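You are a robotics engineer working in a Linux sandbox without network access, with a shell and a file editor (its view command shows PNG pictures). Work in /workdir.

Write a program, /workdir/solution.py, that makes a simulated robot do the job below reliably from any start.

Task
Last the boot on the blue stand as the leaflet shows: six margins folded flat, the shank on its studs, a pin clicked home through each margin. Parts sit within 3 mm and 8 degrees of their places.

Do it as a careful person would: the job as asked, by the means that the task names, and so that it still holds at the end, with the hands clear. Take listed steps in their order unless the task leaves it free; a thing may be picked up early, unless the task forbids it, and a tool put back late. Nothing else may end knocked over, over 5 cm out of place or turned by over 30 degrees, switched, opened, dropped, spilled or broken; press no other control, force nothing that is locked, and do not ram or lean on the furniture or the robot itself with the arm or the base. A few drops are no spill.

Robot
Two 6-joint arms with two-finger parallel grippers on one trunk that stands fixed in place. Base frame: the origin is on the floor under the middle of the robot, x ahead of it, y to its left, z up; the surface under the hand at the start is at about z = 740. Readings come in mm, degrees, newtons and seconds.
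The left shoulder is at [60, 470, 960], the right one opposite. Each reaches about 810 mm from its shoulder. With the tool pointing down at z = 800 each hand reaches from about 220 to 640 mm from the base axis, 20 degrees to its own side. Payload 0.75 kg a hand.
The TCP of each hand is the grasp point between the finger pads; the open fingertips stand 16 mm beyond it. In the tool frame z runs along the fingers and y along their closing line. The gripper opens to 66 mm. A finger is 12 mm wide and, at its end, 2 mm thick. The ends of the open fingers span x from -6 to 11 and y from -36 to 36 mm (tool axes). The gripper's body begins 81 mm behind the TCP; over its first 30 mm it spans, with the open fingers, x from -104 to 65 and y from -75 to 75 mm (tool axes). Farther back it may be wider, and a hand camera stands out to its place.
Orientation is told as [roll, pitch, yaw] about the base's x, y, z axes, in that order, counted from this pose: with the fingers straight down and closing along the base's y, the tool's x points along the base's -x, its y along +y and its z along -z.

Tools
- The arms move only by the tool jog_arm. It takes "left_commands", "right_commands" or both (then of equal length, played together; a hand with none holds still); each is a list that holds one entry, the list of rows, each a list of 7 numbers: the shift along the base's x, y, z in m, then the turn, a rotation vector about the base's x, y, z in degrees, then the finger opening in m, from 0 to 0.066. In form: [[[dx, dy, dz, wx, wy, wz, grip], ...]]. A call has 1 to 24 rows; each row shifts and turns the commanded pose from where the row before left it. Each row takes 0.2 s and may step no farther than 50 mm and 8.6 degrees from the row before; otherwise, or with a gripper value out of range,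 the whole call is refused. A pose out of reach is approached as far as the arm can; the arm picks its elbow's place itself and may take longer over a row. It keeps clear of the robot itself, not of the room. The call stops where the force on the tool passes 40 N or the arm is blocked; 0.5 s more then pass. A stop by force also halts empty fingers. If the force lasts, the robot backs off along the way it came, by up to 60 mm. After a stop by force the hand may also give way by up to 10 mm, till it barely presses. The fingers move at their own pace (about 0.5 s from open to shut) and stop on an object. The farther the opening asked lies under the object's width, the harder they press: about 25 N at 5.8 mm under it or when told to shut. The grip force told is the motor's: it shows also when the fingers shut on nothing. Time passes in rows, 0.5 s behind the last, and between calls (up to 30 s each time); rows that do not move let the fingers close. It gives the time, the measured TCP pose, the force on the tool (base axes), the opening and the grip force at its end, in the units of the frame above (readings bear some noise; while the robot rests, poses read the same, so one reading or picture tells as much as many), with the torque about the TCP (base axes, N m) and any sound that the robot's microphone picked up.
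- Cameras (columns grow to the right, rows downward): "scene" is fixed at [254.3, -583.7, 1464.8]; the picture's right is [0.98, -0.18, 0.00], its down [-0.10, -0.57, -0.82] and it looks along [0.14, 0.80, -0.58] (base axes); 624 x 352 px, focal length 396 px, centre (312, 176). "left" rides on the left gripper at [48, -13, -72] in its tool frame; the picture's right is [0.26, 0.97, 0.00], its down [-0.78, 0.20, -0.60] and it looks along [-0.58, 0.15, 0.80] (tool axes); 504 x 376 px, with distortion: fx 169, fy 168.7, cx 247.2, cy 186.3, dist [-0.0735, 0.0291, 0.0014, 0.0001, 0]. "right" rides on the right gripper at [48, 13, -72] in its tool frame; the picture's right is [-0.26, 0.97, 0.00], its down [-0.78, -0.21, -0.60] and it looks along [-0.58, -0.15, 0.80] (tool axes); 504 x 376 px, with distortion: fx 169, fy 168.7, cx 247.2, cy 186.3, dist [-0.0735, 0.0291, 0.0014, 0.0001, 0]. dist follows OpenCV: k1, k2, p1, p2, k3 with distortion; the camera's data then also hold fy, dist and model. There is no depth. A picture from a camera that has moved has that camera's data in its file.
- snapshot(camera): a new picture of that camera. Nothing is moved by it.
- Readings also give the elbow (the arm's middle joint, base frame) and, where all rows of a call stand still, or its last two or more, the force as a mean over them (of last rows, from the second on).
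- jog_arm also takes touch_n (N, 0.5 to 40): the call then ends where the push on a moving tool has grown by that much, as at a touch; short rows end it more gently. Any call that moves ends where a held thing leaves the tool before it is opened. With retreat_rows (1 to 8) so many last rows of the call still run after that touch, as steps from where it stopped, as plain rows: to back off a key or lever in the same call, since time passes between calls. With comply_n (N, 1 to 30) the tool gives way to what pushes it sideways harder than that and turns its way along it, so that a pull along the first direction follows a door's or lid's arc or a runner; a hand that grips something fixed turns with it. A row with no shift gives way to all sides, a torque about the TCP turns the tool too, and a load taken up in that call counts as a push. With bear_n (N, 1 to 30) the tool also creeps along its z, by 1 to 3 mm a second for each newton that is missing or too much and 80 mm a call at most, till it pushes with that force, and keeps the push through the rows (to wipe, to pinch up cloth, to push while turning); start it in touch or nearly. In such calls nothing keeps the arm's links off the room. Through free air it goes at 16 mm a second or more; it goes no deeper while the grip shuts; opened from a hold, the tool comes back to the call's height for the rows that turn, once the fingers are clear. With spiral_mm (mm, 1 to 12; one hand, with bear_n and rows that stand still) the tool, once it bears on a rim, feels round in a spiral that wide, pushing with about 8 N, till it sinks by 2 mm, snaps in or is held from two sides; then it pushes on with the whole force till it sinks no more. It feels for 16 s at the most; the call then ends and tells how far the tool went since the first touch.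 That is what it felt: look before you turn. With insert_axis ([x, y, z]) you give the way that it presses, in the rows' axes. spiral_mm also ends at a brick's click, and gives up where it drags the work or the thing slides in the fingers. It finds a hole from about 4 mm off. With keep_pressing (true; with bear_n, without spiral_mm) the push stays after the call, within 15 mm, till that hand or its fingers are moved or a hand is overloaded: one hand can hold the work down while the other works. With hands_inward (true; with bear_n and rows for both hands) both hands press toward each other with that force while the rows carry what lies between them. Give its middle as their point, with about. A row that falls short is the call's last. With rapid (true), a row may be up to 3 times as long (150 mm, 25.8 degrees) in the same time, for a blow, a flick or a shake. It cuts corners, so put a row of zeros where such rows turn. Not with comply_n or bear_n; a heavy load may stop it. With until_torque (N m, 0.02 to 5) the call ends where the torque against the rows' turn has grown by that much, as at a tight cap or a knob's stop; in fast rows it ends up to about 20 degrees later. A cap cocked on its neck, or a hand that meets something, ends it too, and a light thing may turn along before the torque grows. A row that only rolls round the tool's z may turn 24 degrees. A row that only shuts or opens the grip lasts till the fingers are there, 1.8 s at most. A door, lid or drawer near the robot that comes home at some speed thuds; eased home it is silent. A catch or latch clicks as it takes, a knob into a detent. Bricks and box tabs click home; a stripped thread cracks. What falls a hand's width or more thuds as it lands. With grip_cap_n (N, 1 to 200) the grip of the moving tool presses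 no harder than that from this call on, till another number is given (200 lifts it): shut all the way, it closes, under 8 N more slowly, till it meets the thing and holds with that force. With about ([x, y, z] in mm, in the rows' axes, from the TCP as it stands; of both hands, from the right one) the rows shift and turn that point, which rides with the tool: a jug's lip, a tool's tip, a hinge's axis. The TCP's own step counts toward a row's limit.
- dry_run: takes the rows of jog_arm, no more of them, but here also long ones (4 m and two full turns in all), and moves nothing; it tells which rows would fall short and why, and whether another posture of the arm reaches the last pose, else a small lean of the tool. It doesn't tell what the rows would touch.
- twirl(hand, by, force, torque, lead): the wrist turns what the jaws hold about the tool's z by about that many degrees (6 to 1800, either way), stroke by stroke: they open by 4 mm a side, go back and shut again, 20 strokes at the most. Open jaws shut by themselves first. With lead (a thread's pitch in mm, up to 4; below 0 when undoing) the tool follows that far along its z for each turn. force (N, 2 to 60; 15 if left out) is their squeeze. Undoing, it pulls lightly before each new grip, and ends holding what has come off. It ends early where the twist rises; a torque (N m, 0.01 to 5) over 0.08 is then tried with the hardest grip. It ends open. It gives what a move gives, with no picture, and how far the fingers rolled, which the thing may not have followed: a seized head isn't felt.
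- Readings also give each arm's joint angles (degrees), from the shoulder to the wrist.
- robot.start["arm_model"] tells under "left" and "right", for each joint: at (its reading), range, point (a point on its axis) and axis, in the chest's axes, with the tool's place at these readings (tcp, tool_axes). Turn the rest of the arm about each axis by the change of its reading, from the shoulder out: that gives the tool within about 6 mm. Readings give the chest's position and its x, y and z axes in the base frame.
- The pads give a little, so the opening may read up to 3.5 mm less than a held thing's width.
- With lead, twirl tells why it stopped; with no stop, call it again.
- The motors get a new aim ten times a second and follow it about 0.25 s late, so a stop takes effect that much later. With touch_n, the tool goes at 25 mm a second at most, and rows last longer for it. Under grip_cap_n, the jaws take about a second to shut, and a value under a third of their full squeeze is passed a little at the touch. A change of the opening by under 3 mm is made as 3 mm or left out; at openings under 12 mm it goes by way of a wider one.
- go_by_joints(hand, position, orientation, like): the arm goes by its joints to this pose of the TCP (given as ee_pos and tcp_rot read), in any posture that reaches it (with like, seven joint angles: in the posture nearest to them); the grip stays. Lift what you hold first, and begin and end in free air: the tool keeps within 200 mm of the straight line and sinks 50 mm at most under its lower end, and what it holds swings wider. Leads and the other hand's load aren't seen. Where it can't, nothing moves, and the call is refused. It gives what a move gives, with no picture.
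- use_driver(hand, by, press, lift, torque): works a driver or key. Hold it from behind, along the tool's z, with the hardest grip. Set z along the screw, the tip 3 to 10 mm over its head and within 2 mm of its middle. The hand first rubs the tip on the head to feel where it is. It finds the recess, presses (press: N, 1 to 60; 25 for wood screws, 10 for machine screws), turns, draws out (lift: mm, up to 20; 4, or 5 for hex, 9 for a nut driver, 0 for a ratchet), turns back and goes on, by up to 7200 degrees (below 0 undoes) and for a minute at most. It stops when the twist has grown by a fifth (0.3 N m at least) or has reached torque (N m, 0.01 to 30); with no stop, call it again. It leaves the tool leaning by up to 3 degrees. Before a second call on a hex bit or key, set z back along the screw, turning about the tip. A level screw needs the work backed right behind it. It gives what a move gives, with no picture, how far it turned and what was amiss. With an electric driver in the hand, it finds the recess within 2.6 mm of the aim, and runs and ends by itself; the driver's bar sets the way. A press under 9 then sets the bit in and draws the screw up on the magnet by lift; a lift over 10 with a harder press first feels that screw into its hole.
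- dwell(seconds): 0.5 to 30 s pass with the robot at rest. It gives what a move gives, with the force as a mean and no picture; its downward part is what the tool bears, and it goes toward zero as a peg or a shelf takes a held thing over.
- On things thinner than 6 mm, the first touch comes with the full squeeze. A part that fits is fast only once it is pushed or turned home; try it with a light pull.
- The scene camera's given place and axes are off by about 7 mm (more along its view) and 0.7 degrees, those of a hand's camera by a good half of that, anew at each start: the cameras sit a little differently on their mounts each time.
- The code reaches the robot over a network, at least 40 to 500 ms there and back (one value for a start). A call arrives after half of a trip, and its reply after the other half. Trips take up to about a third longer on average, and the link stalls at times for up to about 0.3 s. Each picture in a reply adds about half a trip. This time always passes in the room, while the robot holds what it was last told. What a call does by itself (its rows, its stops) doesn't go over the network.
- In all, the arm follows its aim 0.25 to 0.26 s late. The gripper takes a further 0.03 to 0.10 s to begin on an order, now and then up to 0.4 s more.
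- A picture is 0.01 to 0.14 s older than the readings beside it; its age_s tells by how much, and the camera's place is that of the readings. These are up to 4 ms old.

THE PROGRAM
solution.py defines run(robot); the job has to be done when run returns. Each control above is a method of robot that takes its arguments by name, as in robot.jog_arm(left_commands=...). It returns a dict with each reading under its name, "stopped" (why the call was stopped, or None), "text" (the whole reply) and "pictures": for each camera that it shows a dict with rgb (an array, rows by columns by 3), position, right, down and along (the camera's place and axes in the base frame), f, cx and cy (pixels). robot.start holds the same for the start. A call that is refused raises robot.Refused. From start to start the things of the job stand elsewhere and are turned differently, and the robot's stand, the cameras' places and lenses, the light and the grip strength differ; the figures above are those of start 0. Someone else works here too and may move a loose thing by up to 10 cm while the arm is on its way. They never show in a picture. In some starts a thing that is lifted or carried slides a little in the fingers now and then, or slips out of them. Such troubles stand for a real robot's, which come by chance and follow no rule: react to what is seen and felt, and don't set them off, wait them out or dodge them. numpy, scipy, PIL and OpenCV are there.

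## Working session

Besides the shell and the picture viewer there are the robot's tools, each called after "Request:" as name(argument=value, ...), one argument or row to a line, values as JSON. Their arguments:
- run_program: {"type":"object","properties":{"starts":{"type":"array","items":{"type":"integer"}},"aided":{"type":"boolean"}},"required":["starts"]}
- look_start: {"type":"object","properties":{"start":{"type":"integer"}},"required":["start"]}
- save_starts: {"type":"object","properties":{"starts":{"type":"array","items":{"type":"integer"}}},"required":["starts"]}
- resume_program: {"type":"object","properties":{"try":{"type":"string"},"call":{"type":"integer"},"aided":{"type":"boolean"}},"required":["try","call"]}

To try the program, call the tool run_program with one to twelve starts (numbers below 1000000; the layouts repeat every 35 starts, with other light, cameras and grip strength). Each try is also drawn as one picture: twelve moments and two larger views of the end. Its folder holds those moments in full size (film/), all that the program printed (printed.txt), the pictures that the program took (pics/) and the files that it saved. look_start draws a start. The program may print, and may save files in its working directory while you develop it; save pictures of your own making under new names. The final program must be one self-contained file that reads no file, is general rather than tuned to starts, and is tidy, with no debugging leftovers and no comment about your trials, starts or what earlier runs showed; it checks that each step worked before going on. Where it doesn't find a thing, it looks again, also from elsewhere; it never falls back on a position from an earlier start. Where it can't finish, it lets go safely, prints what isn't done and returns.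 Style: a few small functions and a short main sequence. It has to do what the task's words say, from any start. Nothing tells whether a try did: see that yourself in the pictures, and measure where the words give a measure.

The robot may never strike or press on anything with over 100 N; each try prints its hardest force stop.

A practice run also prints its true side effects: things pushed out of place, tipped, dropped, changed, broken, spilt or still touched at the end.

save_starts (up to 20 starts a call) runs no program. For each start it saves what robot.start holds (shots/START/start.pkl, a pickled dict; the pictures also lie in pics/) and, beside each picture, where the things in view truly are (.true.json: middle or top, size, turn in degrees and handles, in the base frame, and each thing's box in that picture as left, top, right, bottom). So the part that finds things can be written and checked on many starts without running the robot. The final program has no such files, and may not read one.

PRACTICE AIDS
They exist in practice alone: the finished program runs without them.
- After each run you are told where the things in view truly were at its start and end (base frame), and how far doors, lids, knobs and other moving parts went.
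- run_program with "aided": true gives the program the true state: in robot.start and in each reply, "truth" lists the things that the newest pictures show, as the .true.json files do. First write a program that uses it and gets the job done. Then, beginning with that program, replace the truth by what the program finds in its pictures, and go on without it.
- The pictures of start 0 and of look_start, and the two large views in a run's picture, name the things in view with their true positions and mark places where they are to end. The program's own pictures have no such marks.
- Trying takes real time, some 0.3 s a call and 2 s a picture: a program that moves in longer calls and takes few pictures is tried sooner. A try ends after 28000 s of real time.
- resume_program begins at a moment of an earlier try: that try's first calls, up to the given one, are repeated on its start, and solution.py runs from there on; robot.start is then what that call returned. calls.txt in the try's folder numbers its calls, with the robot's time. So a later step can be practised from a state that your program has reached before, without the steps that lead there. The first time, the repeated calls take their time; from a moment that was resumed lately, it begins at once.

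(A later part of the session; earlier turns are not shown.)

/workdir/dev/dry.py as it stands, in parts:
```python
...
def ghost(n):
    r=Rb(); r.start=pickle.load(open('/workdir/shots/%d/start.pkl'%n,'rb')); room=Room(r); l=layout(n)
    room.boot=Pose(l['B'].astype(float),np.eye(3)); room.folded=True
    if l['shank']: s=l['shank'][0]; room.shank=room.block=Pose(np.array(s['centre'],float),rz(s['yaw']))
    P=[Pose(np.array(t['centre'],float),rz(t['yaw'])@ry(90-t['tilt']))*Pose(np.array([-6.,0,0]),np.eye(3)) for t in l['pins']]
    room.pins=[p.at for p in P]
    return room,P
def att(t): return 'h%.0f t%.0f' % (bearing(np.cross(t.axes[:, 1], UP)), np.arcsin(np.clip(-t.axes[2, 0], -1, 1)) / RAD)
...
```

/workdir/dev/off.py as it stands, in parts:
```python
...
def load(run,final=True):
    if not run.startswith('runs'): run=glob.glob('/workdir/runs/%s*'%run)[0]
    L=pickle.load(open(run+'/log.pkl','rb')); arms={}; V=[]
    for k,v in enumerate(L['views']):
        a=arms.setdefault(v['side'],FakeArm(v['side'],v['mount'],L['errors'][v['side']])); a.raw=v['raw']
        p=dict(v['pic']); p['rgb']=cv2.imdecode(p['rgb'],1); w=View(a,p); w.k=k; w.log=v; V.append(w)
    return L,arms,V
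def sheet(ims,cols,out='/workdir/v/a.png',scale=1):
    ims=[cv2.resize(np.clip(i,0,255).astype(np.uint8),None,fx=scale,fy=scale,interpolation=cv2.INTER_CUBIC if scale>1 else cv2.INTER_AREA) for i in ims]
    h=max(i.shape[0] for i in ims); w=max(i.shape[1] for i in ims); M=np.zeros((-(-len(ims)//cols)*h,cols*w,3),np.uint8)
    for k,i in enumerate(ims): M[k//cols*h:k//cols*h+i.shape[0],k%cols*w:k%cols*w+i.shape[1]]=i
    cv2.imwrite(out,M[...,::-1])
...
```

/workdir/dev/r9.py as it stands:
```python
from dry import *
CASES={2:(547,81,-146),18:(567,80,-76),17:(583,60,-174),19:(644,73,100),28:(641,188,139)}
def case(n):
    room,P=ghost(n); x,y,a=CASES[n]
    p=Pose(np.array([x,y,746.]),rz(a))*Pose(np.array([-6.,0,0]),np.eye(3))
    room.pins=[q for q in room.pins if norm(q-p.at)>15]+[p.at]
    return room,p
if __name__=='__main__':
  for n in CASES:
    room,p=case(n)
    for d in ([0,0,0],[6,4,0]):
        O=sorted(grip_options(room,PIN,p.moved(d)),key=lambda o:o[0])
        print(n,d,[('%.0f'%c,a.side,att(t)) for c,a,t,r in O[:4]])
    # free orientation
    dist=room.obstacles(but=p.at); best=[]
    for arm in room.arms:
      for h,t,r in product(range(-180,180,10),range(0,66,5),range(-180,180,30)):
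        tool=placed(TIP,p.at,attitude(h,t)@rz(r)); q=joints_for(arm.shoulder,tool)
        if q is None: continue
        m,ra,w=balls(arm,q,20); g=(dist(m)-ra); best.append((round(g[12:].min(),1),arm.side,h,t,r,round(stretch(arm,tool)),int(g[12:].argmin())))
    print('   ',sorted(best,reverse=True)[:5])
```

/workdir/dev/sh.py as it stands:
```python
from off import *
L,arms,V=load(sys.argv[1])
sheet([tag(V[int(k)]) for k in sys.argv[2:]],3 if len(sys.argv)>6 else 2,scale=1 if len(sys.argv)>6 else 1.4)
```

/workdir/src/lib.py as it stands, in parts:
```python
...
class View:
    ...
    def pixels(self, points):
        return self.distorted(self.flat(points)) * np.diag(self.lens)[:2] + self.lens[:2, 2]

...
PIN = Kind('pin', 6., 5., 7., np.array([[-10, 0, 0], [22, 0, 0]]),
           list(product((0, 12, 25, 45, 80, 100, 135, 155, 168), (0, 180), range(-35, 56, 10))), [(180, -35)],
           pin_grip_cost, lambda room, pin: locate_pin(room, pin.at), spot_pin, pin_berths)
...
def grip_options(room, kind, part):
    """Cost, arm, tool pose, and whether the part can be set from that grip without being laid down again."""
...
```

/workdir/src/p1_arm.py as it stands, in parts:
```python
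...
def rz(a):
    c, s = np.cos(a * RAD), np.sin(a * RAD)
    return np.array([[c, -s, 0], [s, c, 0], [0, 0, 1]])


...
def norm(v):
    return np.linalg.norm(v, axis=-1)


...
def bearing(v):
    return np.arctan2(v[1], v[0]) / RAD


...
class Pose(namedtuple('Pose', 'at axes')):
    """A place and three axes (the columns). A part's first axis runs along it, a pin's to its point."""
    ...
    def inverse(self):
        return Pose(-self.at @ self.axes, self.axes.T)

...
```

```bash
cd /workdir && cat > dev/track.py <<'EOF'
import sys,pickle,glob,numpy as np
L=pickle.load(open(glob.glob('/workdir/runs/%s*'%sys.argv[1])[0]+'/log.pkl','rb'))
known=[]
for k,v in enumerate(L['views']):
    for t in v['truth'] or []:
        if 'lasting pin' in t['name'] or 'block' in t['name']:
            c=np.array(t['centre'])
            m=[e for e in known if e[0]==t['name'] and np.linalg.norm(e[1]-c)<3]
            if m: m[0][3]=(k,v['call'])
            else: known.append([t['name'],c,(k,v['call']),(k,v['call'])])
for e in known:
    if e[1][2]<790: print(*e)
EOF
python dev/track.py 033_start122; python dev/track.py 033_start124
```

```text
red lasting pin [356. 180. 746.] (0, 3) (57, 329)
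red lasting pin [ 496. -178.  746.] (0, 3) (78, 529)
red lasting pin [509. -59. 752.] (0, 3) (70, 432)
red lasting pin [492.  10. 764.] (0, 3) (70, 432)
red lasting pin [ 467. -123.  746.] (0, 3) (62, 368)
pin block [498. -20. 750.] (1, 5) (70, 432)
red lasting pin [583.  60. 746.] (11, 25) (31, 140)
red lasting pin [580.  18. 746.] (32, 211) (70, 432)
red lasting pin [364. -15. 746.] (63, 393) (81, 557)
red lasting pin [511. -63. 752.] (71, 470) (92, 638)
red lasting pin [500.   7. 772.] (71, 470) (73, 475)
pin block [504. -24. 750.] (71, 470) (203, 965)
red lasting pin [655.   6. 746.] (72, 473) (203, 965)
red lasting pin [368. -88. 746.] (93, 663) (95, 669)
red lasting pin [384. -32. 746.] (0, 3) (132, 741)
red lasting pin [ 455. -128.  746.] (0, 3) (140, 804)
red lasting pin [644.  73. 746.] (0, 3) (31, 136)
red lasting pin [364.   5. 746.] (0, 3) (124, 673)
red lasting pin [510.  22. 752.] (0, 3) (155, 933)
red lasting pin [350. 205. 746.] (0, 3) (102, 590)
pin block [502. -10. 750.] (1, 5) (155, 933)
red lasting pin [608.  65. 746.] (32, 187) (47, 222)
red lasting pin [586.  29. 746.] (48, 297) (63, 332)
red lasting pin [585. -34. 746.] (64, 391) (152, 901)
red lasting pin [316. 133. 746.] (103, 593) (120, 636)
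red lasting pin [369.  52. 746.] (125, 693) (127, 697)
red lasting pin [397. -87. 746.] (133, 762) (135, 768)
red lasting pin [402. -84. 746.] (141, 825) (143, 831)
red lasting pin [508.  19. 752.] (150, 894) (152, 901)
pin block [499. -14. 750.] (150, 894) (152, 901)
red lasting pin [588. -33. 746.] (153, 927) (188, 1128)
red lasting pin [514.  24. 752.] (156, 953) (158, 958)
pin block [505.  -8. 750.] (156, 953) (158, 958)
red lasting pin [514.  29. 752.] (159, 977) (161, 985)
pin block [503.  -3. 750.] (159, 977) (161, 985)
red lasting pin [497.  15. 752.] (162, 1007) (179, 1053)
pin block [486. -17. 750.] (162, 1007) (179, 1053)
red lasting pin [405.  59. 746.] (180, 1077) (182, 1083)
pin block [488. -22. 750.] (180, 1077) (196, 1195)
red lasting pin [359. 137. 746.] (189, 1150) (191, 1154)
```

```bash
cd /workdir && python - <<'EOF'
import glob,re
for f in sorted(glob.glob('runs/0[23]*/printed.txt')):
    last=None; cost=''
    for l in open(f):
        m=re.search(r'locate_pin \S+ \[(.*?)\] y(\S+) e(\S+).*TRUE \[(.*?)\]',l)
        if m: last=m; cost=''
        if 'cheapest cost' in l and 'grip' in l: cost=l.split()[4]
        if '] take ' in l and last:
            z=float(last.group(4).split(',')[2])
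            if 748<z<757 or 'NOT HELD' in l: print(f[5:-12], 'L%d'%(int(f.split('start')[1].split('/')[0])%35), last.group(4), 'est z %s y%s e%s'%(last.group(1).split()[2],last.group(2),last.group(3)), 'c',cost, l.split('] take ')[1].split(' held')[0].strip())
            last=None
EOF
```

```text
020_start39 L4 410.0, 109.0, 751.0 est z 750.2 y-0 e22 c  left h-0 t45 w10.4
021_start36 L1 443.0, 55.0, 746.0 est z 745.7 y-78 e0 c  NOT HELD left h-78 t5
021_start36 L1 443.0, 55.0, 746.0 est z 745.8 y-79 e0 c  NOT HELD right h89 t45
021_start36 L1 443.0, 55.0, 746.0 est z 745.4 y-79 e0 c  NOT HELD left h-54 t5
021_start36 L1 443.0, 55.0, 746.0 est z 746. y-79 e0 c 12.1 NOT HELD right h-104 t-35
021_start36 L1 443.0, 55.0, 746.0 est z 746.2 y-80 e0 c 12.7 NOT HELD left h-105 t5
021_start36 L1 443.0, 55.0, 746.0 est z 745.9 y-79 e0 c 16.0 NOT HELD left h-79 t5
021_start36 L1 443.0, 55.0, 746.0 est z 746.5 y-80 e0 c 16.1 NOT HELD right h88 t45
021_start36 L1 443.0, 55.0, 746.0 est z 746.7 y-78 e0 c 17.1 NOT HELD right h77 t25
021_start36 L1 446.0, 56.0, 746.0 est z 746.5 y-71 e0 c 16.0 NOT HELD right h-83 t-35
021_start36 L1 446.0, 57.0, 746.0 est z 746.3 y-70 e0 c 16.0 NOT HELD left h-58 t5
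021_start36 L1 446.0, 57.0, 746.0 est z 746.5 y-69 e0 c 18.9 NOT HELD left h11 t25
021_start36 L1 447.0, 57.0, 746.0 est z 746.5 y-68 e0 c 19.2 NOT HELD left h-168 t-15
021_start49 L14 377.0, 66.0, 750.0 est z 750. y115 e15 c  right h103 t45 w10.4
021_start62 L27 444.0, -95.0, 752.0 est z 751.7 y92 e0 c 18.0 right h12 t15 w30.4
021_start87 L17 604.0, 19.0, 756.0 est z 750.6 y-144 e88 c 23.1 right h66 t55 w10.6
021_start87 L17 364.0, 89.0, 746.0 est z 746.9 y-99 e0 c  NOT HELD left h81 t-35
021_start87 L17 364.0, 89.0, 746.0 est z 746.4 y-99 e0 c  NOT HELD left h81 t-35
022_start42 L7 505.0, 37.0, 750.0 est z 747.9 y-114 e15 c 16.3 right h66 t35 w10.4
022_start47 L12 418.0, 38.0, 747.0 est z 748.8 y-82 e13 c  NOT HELD right h86 t35
022_start47 L12 400.0, 37.0, 747.0 est z 746.9 y-114 e0 c 35.7 NOT HELD left h21 t25
022_start63 L28 456.0, 11.0, 752.0 est z 756.4 y-118 e12 c 30.9 NOT HELD right h17 t45
022_start63 L28 440.0, 59.0, 746.0 est z 745. y-141 e0 c 12.4 NOT HELD right h-116 t-35
022_start63 L28 440.0, 59.0, 746.0 est z 745.8 y-141 e0 c 16.1 NOT HELD right h64 t35
022_start63 L28 440.0, 59.0, 746.0 est z 745.6 y-140 e0 c 18.3 NOT HELD right h-115 t-35
028_start72 L2 407.0, 48.0, 750.0 est z 749.6 y38 e12 c  right h26 t45 w10.6
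028_start75 L5 477.0, 14.0, 750.0 est z 749.5 y83 e0 c  right h83 t45 w10.6
028_start76 L6 561.0, 60.0, 746.0 est z 746.3 y-129 e0 c 26.5 NOT HELD right h63 t55
030_start100 L30 543.0, -98.0, 746.0 est z 749.1 y-43 e0 c 13.5 NOT HELD right h-18 t35
030_start79 L9 420.0, 64.0, 752.0 est z 754.2 y-105 e10 c 24.8 left h-5 t5 w30.7
030_start93 L23 506.0, 9.0, 752.0 est z 753. y98 e0 c 20.0 NOT HELD left h-2 t45
030_start93 L23 504.0, 9.0, 752.0 est z 753.2 y98 e0 c 22.7 NOT HELD left h178 t-35
030_start93 L23 502.0, 11.0, 752.0 est z 752.8 y98 e0 c 27.1 left h-2 t25 w30.4
030_start94 L24 525.0, -78.0, 751.0 est z 751.1 y159 e20 c  right h4 t25 w10.6
033_start107 L2 407.0, 48.0, 750.0 est z 749.3 y38 e12 c  right h26 t45 w10.4
033_start122 L17 492.0, 10.0, 766.0 est z 771.2 y1 e-90 c  NOT HELD left h-14 t45
033_start122 L17 511.0, -64.0, 752.0 est z 753.3 y77 e0 c 20.9 NOT HELD right h-3 t45
033_start122 L17 511.0, -63.0, 752.0 est z 753.5 y78 e0 c 20.3 NOT HELD right h178 t-35
033_start122 L17 511.0, -63.0, 752.0 est z 753.3 y79 e0 c 21.5 right h-1 t25 w30.4
033_start124 L19 511.0, 22.0, 752.0 est z 754.1 y87 e0 c 16.1 NOT HELD right h62 t35
033_start124 L19 508.0, 19.0, 752.0 est z 756.2 y85 e-10 c 19.6 NOT HELD right h-120 t-25
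033_start124 L19 511.0, 21.0, 752.0 est z 756.5 y85 e-10 c 13.4 NOT HELD right h85 t45
033_start124 L19 514.0, 24.0, 752.0 est z 752.8 y90 e0 c 20.5 NOT HELD right h65 t45
033_start124 L19 514.0, 29.0, 752.0 est z 756. y82 e-12 c 20.9 NOT HELD right h37 t35
033_start124 L19 497.0, 15.0, 752.0 est z 755.3 y87 e0 c 49.6 left h7 t25 w30.2
033_start128 L23 505.0, 8.0, 752.0 est z 754.7 y-82 e0 c 22.0 NOT HELD right h18 t35
033_start128 L23 505.0, 7.0, 752.0 est z 752.3 y98 e0 c 23.0 NOT HELD left h178 t-35
033_start128 L23 504.0, 7.0, 752.0 est z 755. y98 e0 c 27.1 left h-2 t25 w21.4
033_start93 L23 344.0, -113.0, 746.0 est z 741. y23 e0 c  NOT HELD right h-157 t15
033_start93 L23 344.0, -113.0, 746.0 est z 740.7 y22 e0 c  NOT HELD right h22 t15
033_start93 L23 344.0, -113.0, 746.0 est z 740.5 y22 e0 c  NOT HELD right h22 t-5
033_start93 L23 344.0, -113.0, 746.0 est z 741. y21 e0 c  NOT HELD right h-159 t-5
033_start93 L23 344.0, -113.0, 746.0 est z 741. y21 e0 c  NOT HELD right h9 t35
033_start93 L23 506.0, 9.0, 752.0 est z 754.5 y99 e0 c 19.8 NOT HELD left h-1 t45
033_start93 L23 507.0, 9.0, 752.0 est z 754.7 y98 e0 c 21.2 NOT HELD right h73 t35
033_start93 L23 509.0, 9.0, 752.0 est z 753.8 y98 e0 c 19.7 right h18 t45 w30.4
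033_start93 L23 344.0, -113.0, 746.0 est z 740.9 y23 e0 c  NOT HELD right h11 t-25
033_start93 L23 344.0, -113.0, 746.0 est z 740.8 y22 e0 c  NOT HELD right h177 t15
033_start93 L23 344.0, -113.0, 746.0 est z 741.3 y22 e0 c  NOT HELD right h-3 t15
033_start93 L23 347.0, -121.0, 746.0 est z 740.7 y22 e0 c  NOT HELD right h34 t-25
```

```bash
cd /workdir && grep -v '^ *$' runs/033_start93/printed.txt | cut -c1-200 | grep -v 'best_shank\|depth\|heard: snap\|pin_sinks' | sed -n '1,2p;18,140p' | grep -v 'spot_pin.*TRUE'
```

```text
[57 116s] calibrate [-0.12 -0.35 -0.25  1.51  1.3   1.48 -0.84 -3.64  0.46 -0.02  0.09  0.18 -0.47 -2.21 -4.28] [ 0.48 -0.32  0.19 -0.79 -1.13  1.   -7.47  2.16  5.81 -0.06 -0.2  -0.14 -0.48  2.19 -2.
[57 116s] survey v26 shank [542.5 -16.5 762. ] y-87 e0 pins [[418.0, -104.0, 744.0], [519.0, -106.0, 744.0], [382.0, 16.0, 745.0], [508.0, 6.0, 754.0], [387.0, 127.0, 746.0], [341.0, -111.0, 743.0]]
[166 310s] spot_shank v34 by [-0.5  0.5  0. ]
[174 318s]   touch left [736.6]
[177 322s] take left h20 t20 w11.8 held [ 4.7 -0.  15.3] a-20 TRUE [365.0, 58.0, 742.0] y-160.0 t0
[179 332s]   TROUBLE in set_shank the shank has slipped
set_shank, attempt 1: the shank has slipped
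[187 347s]   touch left [744.2, 743.8]
[190 351s] lay_down left h-80 t20 [389.4 305.5 742. ] y100 e0
[218 408s] survey v47 shank [388.3 305.2 742. ] y-81 e0 pins [[509.0, 7.0, 755.0], [518.0, -106.0, 747.0], [417.0, -104.0, 747.0], [386.0, 127.0, 750.0], [339.0, -111.0, 747.0], [381.0, 16.0, 747.0]]
[225 434s] locate_shank v49 [390.2 305.6 740. ] y-79 e0 TRUE [390.0, 303.0, 742.0] y100.0 t0
[228 446s] spot_shank v50 by [ 0.5 -0.5  0. ]
[232 451s]   touch left [739.0]
[235 455s] take left h-79 t20 w11.8 held [ 6.4 -0.  14.9] a159 TRUE [390.0, 303.0, 742.0] y100.0 t0
[237 460s] spot_shank v51 by [0. 0. 0.]
[244 469s]   touch left [918.6, 918.2, 918.2]
[244 469s] shank_sinks True 0.2 at [-0.2  2.1]
[259 490s]   touch left [921.2, 921.0]
[262 494s] press_on (False, np.float64(0.07742571834194223))10:-0.1
[268 506s] studs_show v52 True
[274 526s] locate_pin v56 [ 342.  -111.7  741. ] y23 e0 shaft [0.24, 0.15, 0.0, 0.0] TRUE [344.0, -113.0, 746.0] y21.0 t90
[279 541s] spot_pin v57 by [-4.8  2.3  0. ] 
[288 550s]   touch right [739.8]
[290 553s] take NOT HELD right h-157 t15
[298 577s] locate_pin v59 [ 341.9 -111.7  740.7] y22 e0 shaft [0.0, 0.0, 0.41, 0.16] TRUE [344.0, -113.0, 746.0] y21.0 t90
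[302 589s] spot_pin v60 by [1.5 0.7 0. ] 
[313 601s]   touch right [739.8]
[315 604s] take NOT HELD right h22 t15
[322 625s] locate_pin v62 [ 342.  -111.9  740.5] y22 e0 shaft [0.0, 0.0, 0.24, 0.13] TRUE [344.0, -113.0, 746.0] y21.0 t90
[326 637s] spot_pin v63 by [-0.  1.  0.] 
[330 643s]   touch right [739.4]
[332 646s] take NOT HELD right h22 t-5
[339 667s] locate_pin v65 [ 342.  -111.6  741. ] y21 e0 shaft [0.01, 0.0, 0.38, 0.2] TRUE [344.0, -113.0, 746.0] y21.0 t90
[344 682s] spot_pin v66 by [-3.3  1.8  0. ] 
[347 686s]   touch right [739.4]
[349 689s] take NOT HELD right h-159 t-5
[357 713s] locate_pin v68 [ 342.  -111.7  741. ] y21 e0 shaft [0.37, 0.13, 0.0, 0.0] TRUE [344.0, -113.0, 746.0] y21.0 t90
[361 726s] spot_pin v69 by [ 3.2 -0.2  0. ] 
[367 733s]   touch right [739.9]
[369 736s] take NOT HELD right h9 t35
[376 758s] locate_pin v71 [ 342.  -111.7  740.8] y22 e0 shaft [0.33, 0.18, 0.0, 0.0] TRUE [344.0, -113.0, 746.0] y21.0 t90
[376 758s]   TROUBLE in set_pin the left hand gets no good grip on the pin
set_pin, attempt 1: the left hand gets no good grip on the pin
[398 800s] cheapest cost 12.9 (the left camera gets no view)
[410 822s] survey v84 shank [388.3 305.2 742. ] y-81 e0 pins [[518.0, -106.0, 746.0], [382.0, 15.0, 746.0], [418.0, -105.0, 745.0], [510.0, 7.0, 752.0], [387.0, 126.0, 746.0], [340.0, -112.0, 746.0]]
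[416 841s] locate_pin v86 [383.4  15.5 743.5] y2 e0 shaft [0.02, 0.02, 0.43, 0.09] TRUE [387.0, 13.0, 746.0] y1.0 t90
[419 851s] spot_pin v87 by [0.2 0.2 0. ] 
[433 866s]   touch left [738.2, 737.4, 737.4]
[436 870s] take left h157 t-35 w10.4 held [ 2.6 -0.  11.6] a35 TRUE [387.0, 13.0, 746.0] y1.0 t90
[461 915s] locate_pin v91 [388.7 126.9 744. ] y16 e0 shaft [0.26, 0.12, 0.01, 0.03] TRUE [392.0, 126.0, 746.0] y16.0 t90
[464 925s] spot_pin v92 by [0. 0. 0.] 
[472 934s]   touch left [738.1, 737.9]
[475 938s] take left h-164 t-35 w10.4 held [ 4.4 -0.  12.8] a35 TRUE [392.0, 126.0, 746.0] y16.0 t90
[498 980s] locate_pin v96 [ 417.5 -104.2  746. ] y-160 e0 shaft [0.01, 0.0, 0.25, 0.22] TRUE [411.0, -110.0, 746.0] y-161.0 t90
[501 989s] spot_pin v97 by [ 0.5 -0.   0. ] 
[509 998s]   touch right [740.0, 740.0]
[512 1002s] take right h20 t15 w10.4 held [ 1.8 -0.  11.5] a-15 TRUE [411.0, -110.0, 746.0] y-161.0 t90
[516 1011s]   touch right [741.3, 741.3]
[519 1015s] lay_down right h80 t14 [361.2 -12.6 746. ] y-100 e0
[525 1032s] locate_pin v99 [361.  -12.6 743.1] y-100 e0 shaft [0.03, 0.0, 0.25, 0.25] TRUE [358.0, -21.0, 746.0] y169.0 t90
[527 1039s] spot_pin v100 by [0. 0. 0.] 
[538 1050s]   touch left [736.6, 736.5]
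[541 1055s] take left h80 t-35 w10.6 held [ 3.   0.  11.7] a35 TRUE [358.0, -21.0, 746.0] y169.0 t90
[586 1122s] locate_pin v106 [530.8 279.5 933.4] y-81 e-87 shaft [0.0, 0.0, 0.0, 0.0] TRUE [533.0, 278.0, 928.0] y105.0 t2
[602 1142s]   touch left [944.8, 943.8, 943.7]
[606 1147s] press_on (True, np.float64(4.12706500747538))10:-0.3 13:-4.1
[613 1166s] locate_pin v108 [508.7   7.  754.5] y99 e0 shaft [0.42, 0.4, 0.0, 0.0] TRUE [506.0, 9.0, 752.0] y10.0 t90
[613 1166s] cheapest cost 19.8 (no hand gets a grip on the pin)
[618 1181s] spot_pin v109 by [0.7 7.  0. ] 
[624 1188s]   touch left [758.0]
[626 1190s] take NOT HELD left h-1 t45
[634 1213s] locate_pin v111 [509.6   6.9 754.7] y98 e0 shaft [0.36, 0.44, 0.0, 0.0] TRUE [507.0, 9.0, 752.0] y10.0 t90
[634 1213s] cheapest cost 21.2 (no hand gets a grip on the pin)
[636 1218s] spot_pin v112 by [-1.   0.7  0. ] 
[645 1227s]   touch right [760.3]
[647 1230s] take NOT HELD right h73 t35
[653 1248s] locate_pin v114 [511.7   7.6 753.8] y98 e0 shaft [0.33, 0.38, 0.0, 0.0] TRUE [509.0, 9.0, 752.0] y10.0 t90
[653 1248s] cheapest cost 19.7 (no hand gets a grip on the pin)
[655 1252s] spot_pin v115 by [1.  2.5 0. ] 
[669 1268s]   touch right [748.4, 746.4, 745.9, 745.5]
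[672 1272s] take right h18 t45 w30.4 held [ 6.  -8.3 11.9] a150 TRUE [509.0, 9.0, 752.0] y10.0 t90
[677 1285s]   touch right [742.6, 742.5]
[680 1289s] lay_down right h161 t30 [365.4 -47.  746. ] y-124 e0
[690 1316s]   TROUBLE in locate_pin a pin is not plain to see
set_pin, attempt 1: a pin is not plain to see
[723 1382s] survey v131 shank [388.3 305.2 742. ] y-81 e0 pins [[517.0, -106.0, 746.0], [376.0, -59.0, 748.0], [340.0, -110.0, 746.0]]
[730 1404s] locate_pin v133 [378.1 -60.1 742.4] y-129 e0 shaft [0.01, 0.0, 0.17, 0.31] TRUE [372.0, -68.0, 746.0] y-39.0 t90
[733 1412s] spot_pin v134 by [ 0.5 -0.3  0. ] 
[743 1423s]   touch left [736.4, 736.3]
[746 1428s] take left h76 t-35 w11.0 held [ 3.  0. 12.] a35 TRUE [372.0, -68.0, 746.0] y-39.0 t90
[796 1500s] locate_pin v139 [ 517.5 -106.2  746.8] y15 e0 shaft [0.21, 0.04, 0.01, 0.05] TRUE [522.0, -109.0, 746.0] y15.0 t90
[798 1503s] spot_pin v140 by [0.  0.2 0. ] 
[809 1515s]   touch right [740.5, 740.4]
[812 1519s] take right h15 t25 w10.4 held [ 0.9  0.  12.8] a155 TRUE [522.0, -109.0, 746.0] y15.0 t90
[816 1528s]   touch right [742.8, 742.9]
[819 1532s] lay_down right h40 t25 [396.9  58.9 746. ] y40 e0
[827 1556s] locate_pin v142 [400.2  57.1 743. ] y40 e0 shaft [0.21, 0.06, 0.02, 0.0] TRUE [402.0, 58.0, 746.0] y-50.0 t90
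[830 1564s] spot_pin v143 by [-0.  -0.2  0. ] 
[840 1574s]   touch left [737.5, 737.5]
[843 1579s] take left h-152 t-35 w10.6 held [ 4.1 -0.  12.9] a35 TRUE [402.0, 58.0, 746.0] y-50.0 t90
[872 1630s] locate_pin v148 [ 342.2 -111.6  740.9] y23 e0 shaft [0.36, 0.13, 0.0, 0.0] TRUE [344.0, -113.0, 746.0] y21.0 t90
[876 1642s] spot_pin v149 by [-2.7  1.   0. ] 
[885 1652s]   touch right [739.7]
[887 1655s] take NOT HELD right h11 t-25
[894 1676s] locate_pin v151 [ 342.1 -111.6  740.8] y22 e0 shaft [0.42, 0.17, 0.01, 0.0] TRUE [344.0, -113.0, 746.0] y21.0 t90
[899 1692s] spot_pin v152 by [-4.5  3.   0. ] 
[907 1701s]   touch right [739.7]
[909 1704s] take NOT HELD right h177 t15
[917 1729s] locate_pin v154 [ 341.7 -111.3  741.3] y22 e0 shaft [0.41, 0.15, 0.0, 0.0] TRUE [344.0, -113.0, 746.0] y21.0 t90
[921 1741s] spot_pin v155 by [ 0.7 -0.5  0. ] 
[929 1750s]   touch right [739.8]
```

```bash
cd /workdir && python - <<'EOF'
import glob,re,numpy as np
# heights: located z and touched z for pins lying on the table
R=[]
for f in sorted(glob.glob('runs/0[23]*/printed.txt')):
    last=None;t=None
    for l in open(f):
        m=re.search(r'locate_pin \S+ \[(.*?)\] y(\S+) e(\S+).*TRUE \[(.*?)\]',l)
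        if m: last=m;t=None
        m=re.search(r'touch (\w+) \[(.*?)\]',l)
        if m and last: t=m
        if '] take ' in l and last and t:
            z=float(last.group(4).split(',')[2])
            if z==746: R.append((t.group(1)=='right',float(last.group(1).split()[2]),float(t.group(2).split(',')[-1]),'NOT' in l))
            last=None
R=np.array(R)
for side in (0,1):
    r=R[(R[:,0]==side)&(R[:,3]==0)]; print(side,len(r),'est z',np.percentile(r[:,1],[0,2,16,50,84,98,100]),'touch',np.percentile(r[:,2],[0,2,16,50,84,98,100]),'diff',np.percentile(r[:,2]+6-r[:,1],[0,2,16,50,84,98,100]).round(1))
print(R[R[:,3]==1])
# slide seen at 12 N against truth
D=[]
for f in sorted(glob.glob('runs/033*/printed.txt')):
    for l in open(f):
        m=re.search(r'spot_pin \S+ by \[(.*?)\] at \[(.*?)\] TRUE \[(.*?)\]',l)
        if m:
            at=np.array(m.group(2).split(),float); tr=np.array(m.group(3).split(','),float)
            if at[2]<935: D.append((float(m.group(1).split()[0]),at[2]-923,tr[2]-923))
print(np.array(D).round(1).tolist())
EOF
```

```text
0 251 est z [741.5 742.8 745.2 746.2 747.2 748.4 749.6] touch [735.8 736.5 739.6 740.4 741.5 742.3 743.1] diff [-2.1 -1.3 -0.3  0.2  0.9  1.7  2.8]
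1 119 est z [741.4   744.308 745.688 746.9   748.012 749.664 749.8  ] touch [737.9   738.036 739.688 740.9   742.1   743.52  747.8  ] diff [-2.5 -2.2 -1.1 -0.1  0.7  2.4  4. ]
[[  0.  745.7 745.3   1. ]
 [  1.  745.8 746.5   1. ]
 [  0.  745.4 745.3   1. ]
 [  1.  746.  746.8   1. ]
 [  0.  746.2 745.3   1. ]
 [  0.  745.9 745.5   1. ]
 [  1.  746.5 746.6   1. ]
 [  1.  746.7 746.3   1. ]
 [  1.  746.5 746.7   1. ]
 [  0.  746.3 745.4   1. ]
 [  0.  746.5 745.4   1. ]
 [  0.  746.5 745.1   1. ]
 [  0.  746.9 746.8   1. ]
 [  0.  746.4 747.7   1. ]
 [  1.  745.  745.7   1. ]
 [  1.  745.8 746.7   1. ]
 [  1.  745.6 746.3   1. ]
 [  1.  746.3 747.    1. ]
 [  1.  749.1 748.4   1. ]
 [  1.  741.  739.8   1. ]
 [  1.  740.7 739.8   1. ]
 [  1.  740.5 739.4   1. ]
 [  1.  741.  739.4   1. ]
 [  1.  741.  739.9   1. ]
 [  1.  740.9 739.7   1. ]
 [  1.  740.8 739.7   1. ]
 [  1.  741.3 739.8   1. ]
 [  1.  740.7 739.9   1. ]]
[[0.0, 3.4, 4.0], [-0.0, 3.0, 4.0], [0.0, 3.3, 4.0], [0.0, 2.8, 3.0], [0.0, 4.2, 4.0], [0.3, 3.3, 4.0], [0.0, 3.4, 4.0], [-0.0, 2.3, 4.0], [0.2, 3.1, 4.0], [0.3, 3.7, 5.0], [0.3, 1.9, 3.0], [-0.0, 3.4, 5.0], [0.2, 3.0, 4.0], [-0.2, -0.9, 0.0], [-0.7, -0.9, 0.0], [0.5, 3.7, 5.0], [-0.0, 3.9, 5.0], [-0.0, 2.5, 4.0], [-0.0, 3.1, 4.0], [0.0, 4.2, 5.0], [0.5, 1.6, 3.0], [-0.0, 4.0, 4.0], [-0.0, 9.7, 9.0], [-0.0, 4.4, 4.0], [-0.3, 4.8, 4.0], [-0.0, 4.4, 5.0], [0.0, 8.0, 8.0], [-0.0, 8.5, 9.0], [0.2, 3.4, 4.0], [0.0, 4.8, 4.0], [-0.7, 3.0, 4.0], [0.3, 2.7, 3.0], [0.0, 7.9, 8.0], [0.7, 3.8, 5.0], [-0.7, 3.6, 5.0], [0.0, 7.6, 8.0], [-0.0, 2.8, 4.0], [-0.0, 0.3, 1.0], [-4.2, -0.9, 0.0], [0.5, 2.9, 3.0]]
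```

```bash
cd /workdir && cat dev/dry.py dev/r12.py; cat dev/lay.py | head -30
```

```text
# dry run of the planning with a perfect fake robot
from off import *
from lay import layout
import time,json
class Rb: pass
def ghost(n):
    r=Rb(); r.start=pickle.load(open('/workdir/shots/%d/start.pkl'%n,'rb')); room=Room(r); l=layout(n)
    room.boot=Pose(l['B'].astype(float),np.eye(3)); room.folded=True
    if l['shank']: s=l['shank'][0]; room.shank=room.block=Pose(np.array(s['centre'],float),rz(s['yaw']))
    P=[Pose(np.array(t['centre'],float),rz(t['yaw'])@ry(90-t['tilt']))*Pose(np.array([-6.,0,0]),np.eye(3)) for t in l['pins']]
    room.pins=[p.at for p in P]
    return room,P
def att(t): return 'h%.0f t%.0f' % (bearing(np.cross(t.axes[:, 1], UP)), np.arcsin(np.clip(-t.axes[2, 0], -1, 1)) / RAD)
if __name__=='__main__':
  for n in map(int,sys.argv[1:]):
    room,P=ghost(n); out=[]; t=time.time()
    for kind,p in [(SHANK,room.shank)]*(room.shank is not None)+[(PIN,p) for p in P]:
        try:
            c,arm,tool,ready=cheapest(grip_options(room,kind,p),'none'); s='%s%s %s %.0f'%(arm.side[0],'!' if ready else '',att(tool),c)
            if not ready and len(out)<2:
                arm.kind,arm.held=kind,in_hand(tool,p); c,t2=cheapest(laying_options(arm,room),'nolay'); s+=' lay %s %s %.0f'%((t2*arm.held).at[:2].round(),att(t2),c); arm.held=None
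        except Trouble as e: s='%s %s'%(e,p.at.round())
        out.append(s)
    print(n,' | '.join(out),'%.0fs'%(time.time()-t))
from r9 import *
for n in (2,18,17,19,28):
    room,p=case(n); print(n,stranded_pins(room)); arm=room.right; sh=room.shank
    tools = [grip_pose(SHANK, sh, half, -42).moved(39 * rz(half) @ sh.axes[:, 0] - 3 * UP) for half in (0, 180)]
    c,tool=cheapest(((strain(arm, tool.moved(6 * UP), room.obstacles(), 26), tool) for tool in tools),'x'); held=in_hand(tool,sh)
    end=max(held(SHANK.ends),key=lambda p:p[2]); t=time.time()
    O=sorted(stroke_options(room,p.at,end),key=lambda o:o[0])
    print('  ',round(c),end,[('%.0f'%c,att(t_),'behind %.0f'%norm((t_(end)-p.at)[:2]),(t_(end)+pull).round()[:2]) for c,t_,pull in O[:3]],time.time()-t)
print([ (n,len(stranded_pins(ghost(n)[0]))) for n in range(35) if stranded_pins(ghost(n)[0])])
import json,glob,numpy as np
def layout(s):
    T=[]
    for f in sorted(glob.glob('/workdir/shots/%d/pics/*.true.json'%s)):
        for t in json.load(open(f))['things']:
            if not any(u['name']==t['name'] and u['centre']==t['centre'] for u in T): T.append(t)
    g=lambda n:[t for t in T if t['name']==n]
    m=g('near waist margin'); B=np.array(m[0]['pivot'])+[31.7,-27,-2] if m else np.array(g('far waist margin')[0]['pivot'])+[-32.3,-27,-2]
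    return dict(B=B,pins=g('red lasting pin'),shank=g('steel shank'),block=g('pin block'),leaf=g('lasting leaflet'),T=T)
if __name__=='__main__':
    for s in range(35):
        l=layout(s); f=lambda ts:' '.join('(%d,%d,%d|%d%s)'%(*t['centre'],t['yaw'],'' if t['tilt'] in(0,90) else ' t%d'%t['tilt']) for t in ts)
        print(s,l['B'][:2].round(),'S',f(l['shank']),'L',[ (np.array(t['centre'])-l['B'])[:2].round().tolist()+[t['yaw']] for t in l['leaf']],'P',f(l['pins']).replace(',746',''))
    print(l['leaf'])
    print(sorted({t['name'] for s in range(35) for t in layout(s)['T']}))
```

```bash
cd /workdir/dev && cat > r13.py <<'EOF'
from dry import *
for n in range(35):
    room,P=ghost(n)
    if room.shank is None: continue
    for p in P:
        l=room.block.inverse()(p.at)
        if 749<p.at[2]<758 and abs(l[0])<52 and -48<l[1]<30 and abs(p.axes[2,0])<0.1:
            room.pins=[p.at]; room.pinned=[3,4,5]
            O=sorted([o for o in grip_options(room,PIN,p) if o[0]<80],key=lambda o:o[0])
            f=lambda o:'%s %s s%.2f %.0f'%(o[1].side[0],att(o[2]),abs(p.axes[:,0]@o[2].axes[:,1]),o[0])
            print(n,p.at.round(),'local',l.round(),'ax %.0f'%bearing(room.block.axes.T@p.axes[:,0]))
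            print('   all',[f(o) for o in O[:6]])
            print('   end',[f(o) for o in O if abs(p.axes[:,0]@o[2].axes[:,1])>0.9][:10])
EOF
python r13.py
```

```text
9 [426.  62. 752.] local [-29. -30. -10.] ax -108
   all ['l h7 t35 s0.42 11', 'l h7 t45 s0.42 12', 'l h7 t25 s0.42 13', 'l h-173 t-35 s0.42 13', 'l h-173 t-25 s0.42 13', 'l h-173 t-15 s0.42 15']
   end []
17 [515. -60. 752.] local [ 40. -28. -10.] ax -99
   all ['r h16 t45 s0.42 15', 'r h16 t35 s0.42 16', 'r h-164 t-35 s0.42 18', 'r h16 t55 s0.42 19', 'r h16 t25 s0.42 20', 'r h-164 t-25 s0.42 20']
   end []
19 [504.  20. 752.] local [-30. -39. -10.] ax 98
   all ['l h3 t25 s0.21 25', 'l h-177 t-25 s0.21 29', 'r h15 t25 s0.00 34', 'l h3 t35 s0.21 36', 'r h-165 t-25 s0.00 38', 'l h-177 t-15 s0.21 38']
   end []
23 [511.  10. 752.] local [-30. -32. -10.] ax -84
   all ['l h-6 t45 s0.21 12', 'r h18 t35 s0.21 12', 'r h6 t45 s0.00 13', 'r h18 t45 s0.21 13', 'l h-6 t35 s0.21 13', 'r h-162 t-35 s0.21 13']
   end []
27 [437. -95. 752.] local [ 24. -44. -10.] ax 87
   all ['r h1 t-15 s0.00 35', 'r h1 t-5 s0.00 36', 'r h-179 t15 s0.00 36', 'r h-179 t5 s0.00 42', 'r h1 t5 s0.00 42', 'r h13 t-15 s0.21 51']
   end []
28 [453.  14. 752.] local [-34. -40. -10.] ax 63
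   all ['l h-2 t15 s0.42 25', 'l h-2 t25 s0.42 27', 'l h178 t-15 s0.42 27', 'l h178 t-5 s0.42 29', 'l h-2 t5 s0.42 31', 'r h-2 t25 s0.42 32']
   end []
```

```bash
cd /workdir/dev && cat > r13.py <<'EOF'
from dry import *
C={17:(509,-59,78),19:(510,22,105),23:(505,9,98),27:(444,-95,92),9:(420,64,-105),28:(456,11,-118)}
def tray(n):
    room,P=ghost(n); x,y,a=C[n]; p=Pose(np.array([x,y,752.]),rz(a))*Pose(np.array([-6.,0,0]),np.eye(3))
    room.pins=[p.at]; room.pinned=[3,4,5]; return room,p
if __name__=='__main__':
  for n in C:
    room,p=tray(n); l=room.block.inverse()(p.at)
    O=sorted([o for o in grip_options(room,PIN,p) if o[0]<120],key=lambda o:o[0])
    f=lambda o:'%s %s s%.2f %.0f'%(o[1].side[0],att(o[2]),abs(p.axes[:,0]@o[2].axes[:,1]),o[0])
    print(n,p.at.round(),'local',l.round(),'ax %.0f'%bearing(room.block.axes.T@p.axes[:,0]))
    print('   all',[f(o) for o in O[:6]])
    print('   end',[f(o) for o in O if abs(p.axes[:,0]@o[2].axes[:,1])>0.9][:10])
EOF
python r13.py; python sh.py 033_start124 146 149 179 178 2>&1 | tail -1; python - <<'EOF'
from off import *
L,arms,V=load('033_start124'); ims=[]
for k in (146,147,148,149,177,178,179,155):
    v=V[k]; at=np.array([507,17.6,752]) if k<160 else np.array([492,11,752.]); c=v.pixels(at).round().astype(int); im=cv2.copyMakeBorder(v.rgb,90,90,90,90,0)[c[1]:c[1]+180,c[0]:c[0]+180]; ims.append(im)
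sheet(ims,4,scale=2)
EOF
```

```text
17 [508. -65. 752.] local [ 45. -35. -10.] ax 168
   all ['r h-2 t35 s0.98 19', 'r h-2 t45 s0.98 19', 'r h178 t-35 s0.98 20', 'r h-2 t25 s0.98 20', 'r h178 t-25 s0.98 20', 'r h178 t-15 s0.98 24']
   end ['r h-2 t35 s0.98 19', 'r h-2 t45 s0.98 19', 'r h178 t-35 s0.98 20', 'r h-2 t25 s0.98 20', 'r h178 t-25 s0.98 20', 'r h178 t-15 s0.98 24', 'r h-2 t15 s0.98 25', 'r h-2 t55 s0.98 26', 'r h-22 t25 s0.98 31', 'r h158 t-25 s0.98 33']
19 [512.  16. 752.] local [-25. -33. -10.] ax -172
   all ['l h5 t45 s0.98 22', 'l h5 t35 s0.98 23', 'l h-175 t-35 s0.98 24', 'r h5 t45 s0.98 26', 'l h-175 t-25 s0.98 28', 'r h-175 t-35 s0.98 30']
   end ['l h5 t45 s0.98 22', 'l h5 t35 s0.98 23', 'l h-175 t-35 s0.98 24', 'r h5 t45 s0.98 26', 'l h-175 t-25 s0.98 28', 'r h-175 t-35 s0.98 30', 'r h5 t35 s0.98 31', 'l h5 t55 s0.98 31', 'l h5 t25 s0.98 31', 'r h5 t55 s0.98 34']
23 [506.   3. 752.] local [-23. -37. -10.] ax -172
   all ['l h-2 t25 s0.98 29', 'l h178 t-25 s0.98 30', 'l h-2 t35 s0.98 31', 'l h178 t-35 s0.98 38', 'r h-2 t35 s0.98 38', 'r h178 t-35 s0.98 44']
   end ['l h-2 t25 s0.98 29', 'l h178 t-25 s0.98 30', 'l h-2 t35 s0.98 31', 'l h178 t-35 s0.98 38', 'r h-2 t35 s0.98 38', 'r h178 t-35 s0.98 44', 'l h-2 t45 s0.98 48', 'r h-2 t45 s0.98 53']
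27 [ 444. -101.  752.] local [ 30. -37. -10.] ax 178
   all ['r h12 t5 s0.98 18', 'r h-168 t-5 s0.98 18', 'r h12 t15 s0.98 18', 'r h-8 t5 s0.98 19', 'r h172 t5 s0.98 20', 'r h-168 t-15 s0.98 20']
   end ['r h12 t5 s0.98 18', 'r h-168 t-5 s0.98 18', 'r h12 t15 s0.98 18', 'r h-8 t5 s0.98 19', 'r h172 t5 s0.98 20', 'r h-168 t-15 s0.98 20', 'r h-168 t5 s0.98 20', 'r h172 t-5 s0.98 20', 'r h-8 t-5 s0.98 20', 'r h12 t-5 s0.98 21']
9 [422.  70. 752.] local [-37. -34. -10.] ax -15
   all ['l h-5 t35 s0.98 25', 'l h-5 t5 s0.98 26', 'l h175 t-5 s0.98 26', 'l h175 t5 s0.98 27', 'l h175 t-35 s0.98 27', 'l h-5 t-5 s0.98 27']
   end ['l h-5 t35 s0.98 25', 'l h-5 t5 s0.98 26', 'l h175 t-5 s0.98 26', 'l h175 t5 s0.98 27', 'l h175 t-35 s0.98 27', 'l h-5 t-5 s0.98 27', 'l h175 t15 s0.98 30', 'l h-5 t-15 s0.98 31', 'l h-5 t45 s0.98 32', 'l h-25 t-5 s0.98 49']
28 [459.  16. 752.] local [-36. -34. -10.] ax -28
   all ['r h17 t25 s0.71 24', 'r h17 t35 s0.71 25', 'r h-163 t-25 s0.71 26', 'l h17 t25 s0.71 28', 'r h-163 t-35 s0.71 30', 'l h-163 t-25 s0.71 30']
   end ['l h-18 t5 s0.98 51', 'l h162 t-5 s0.98 54']
```

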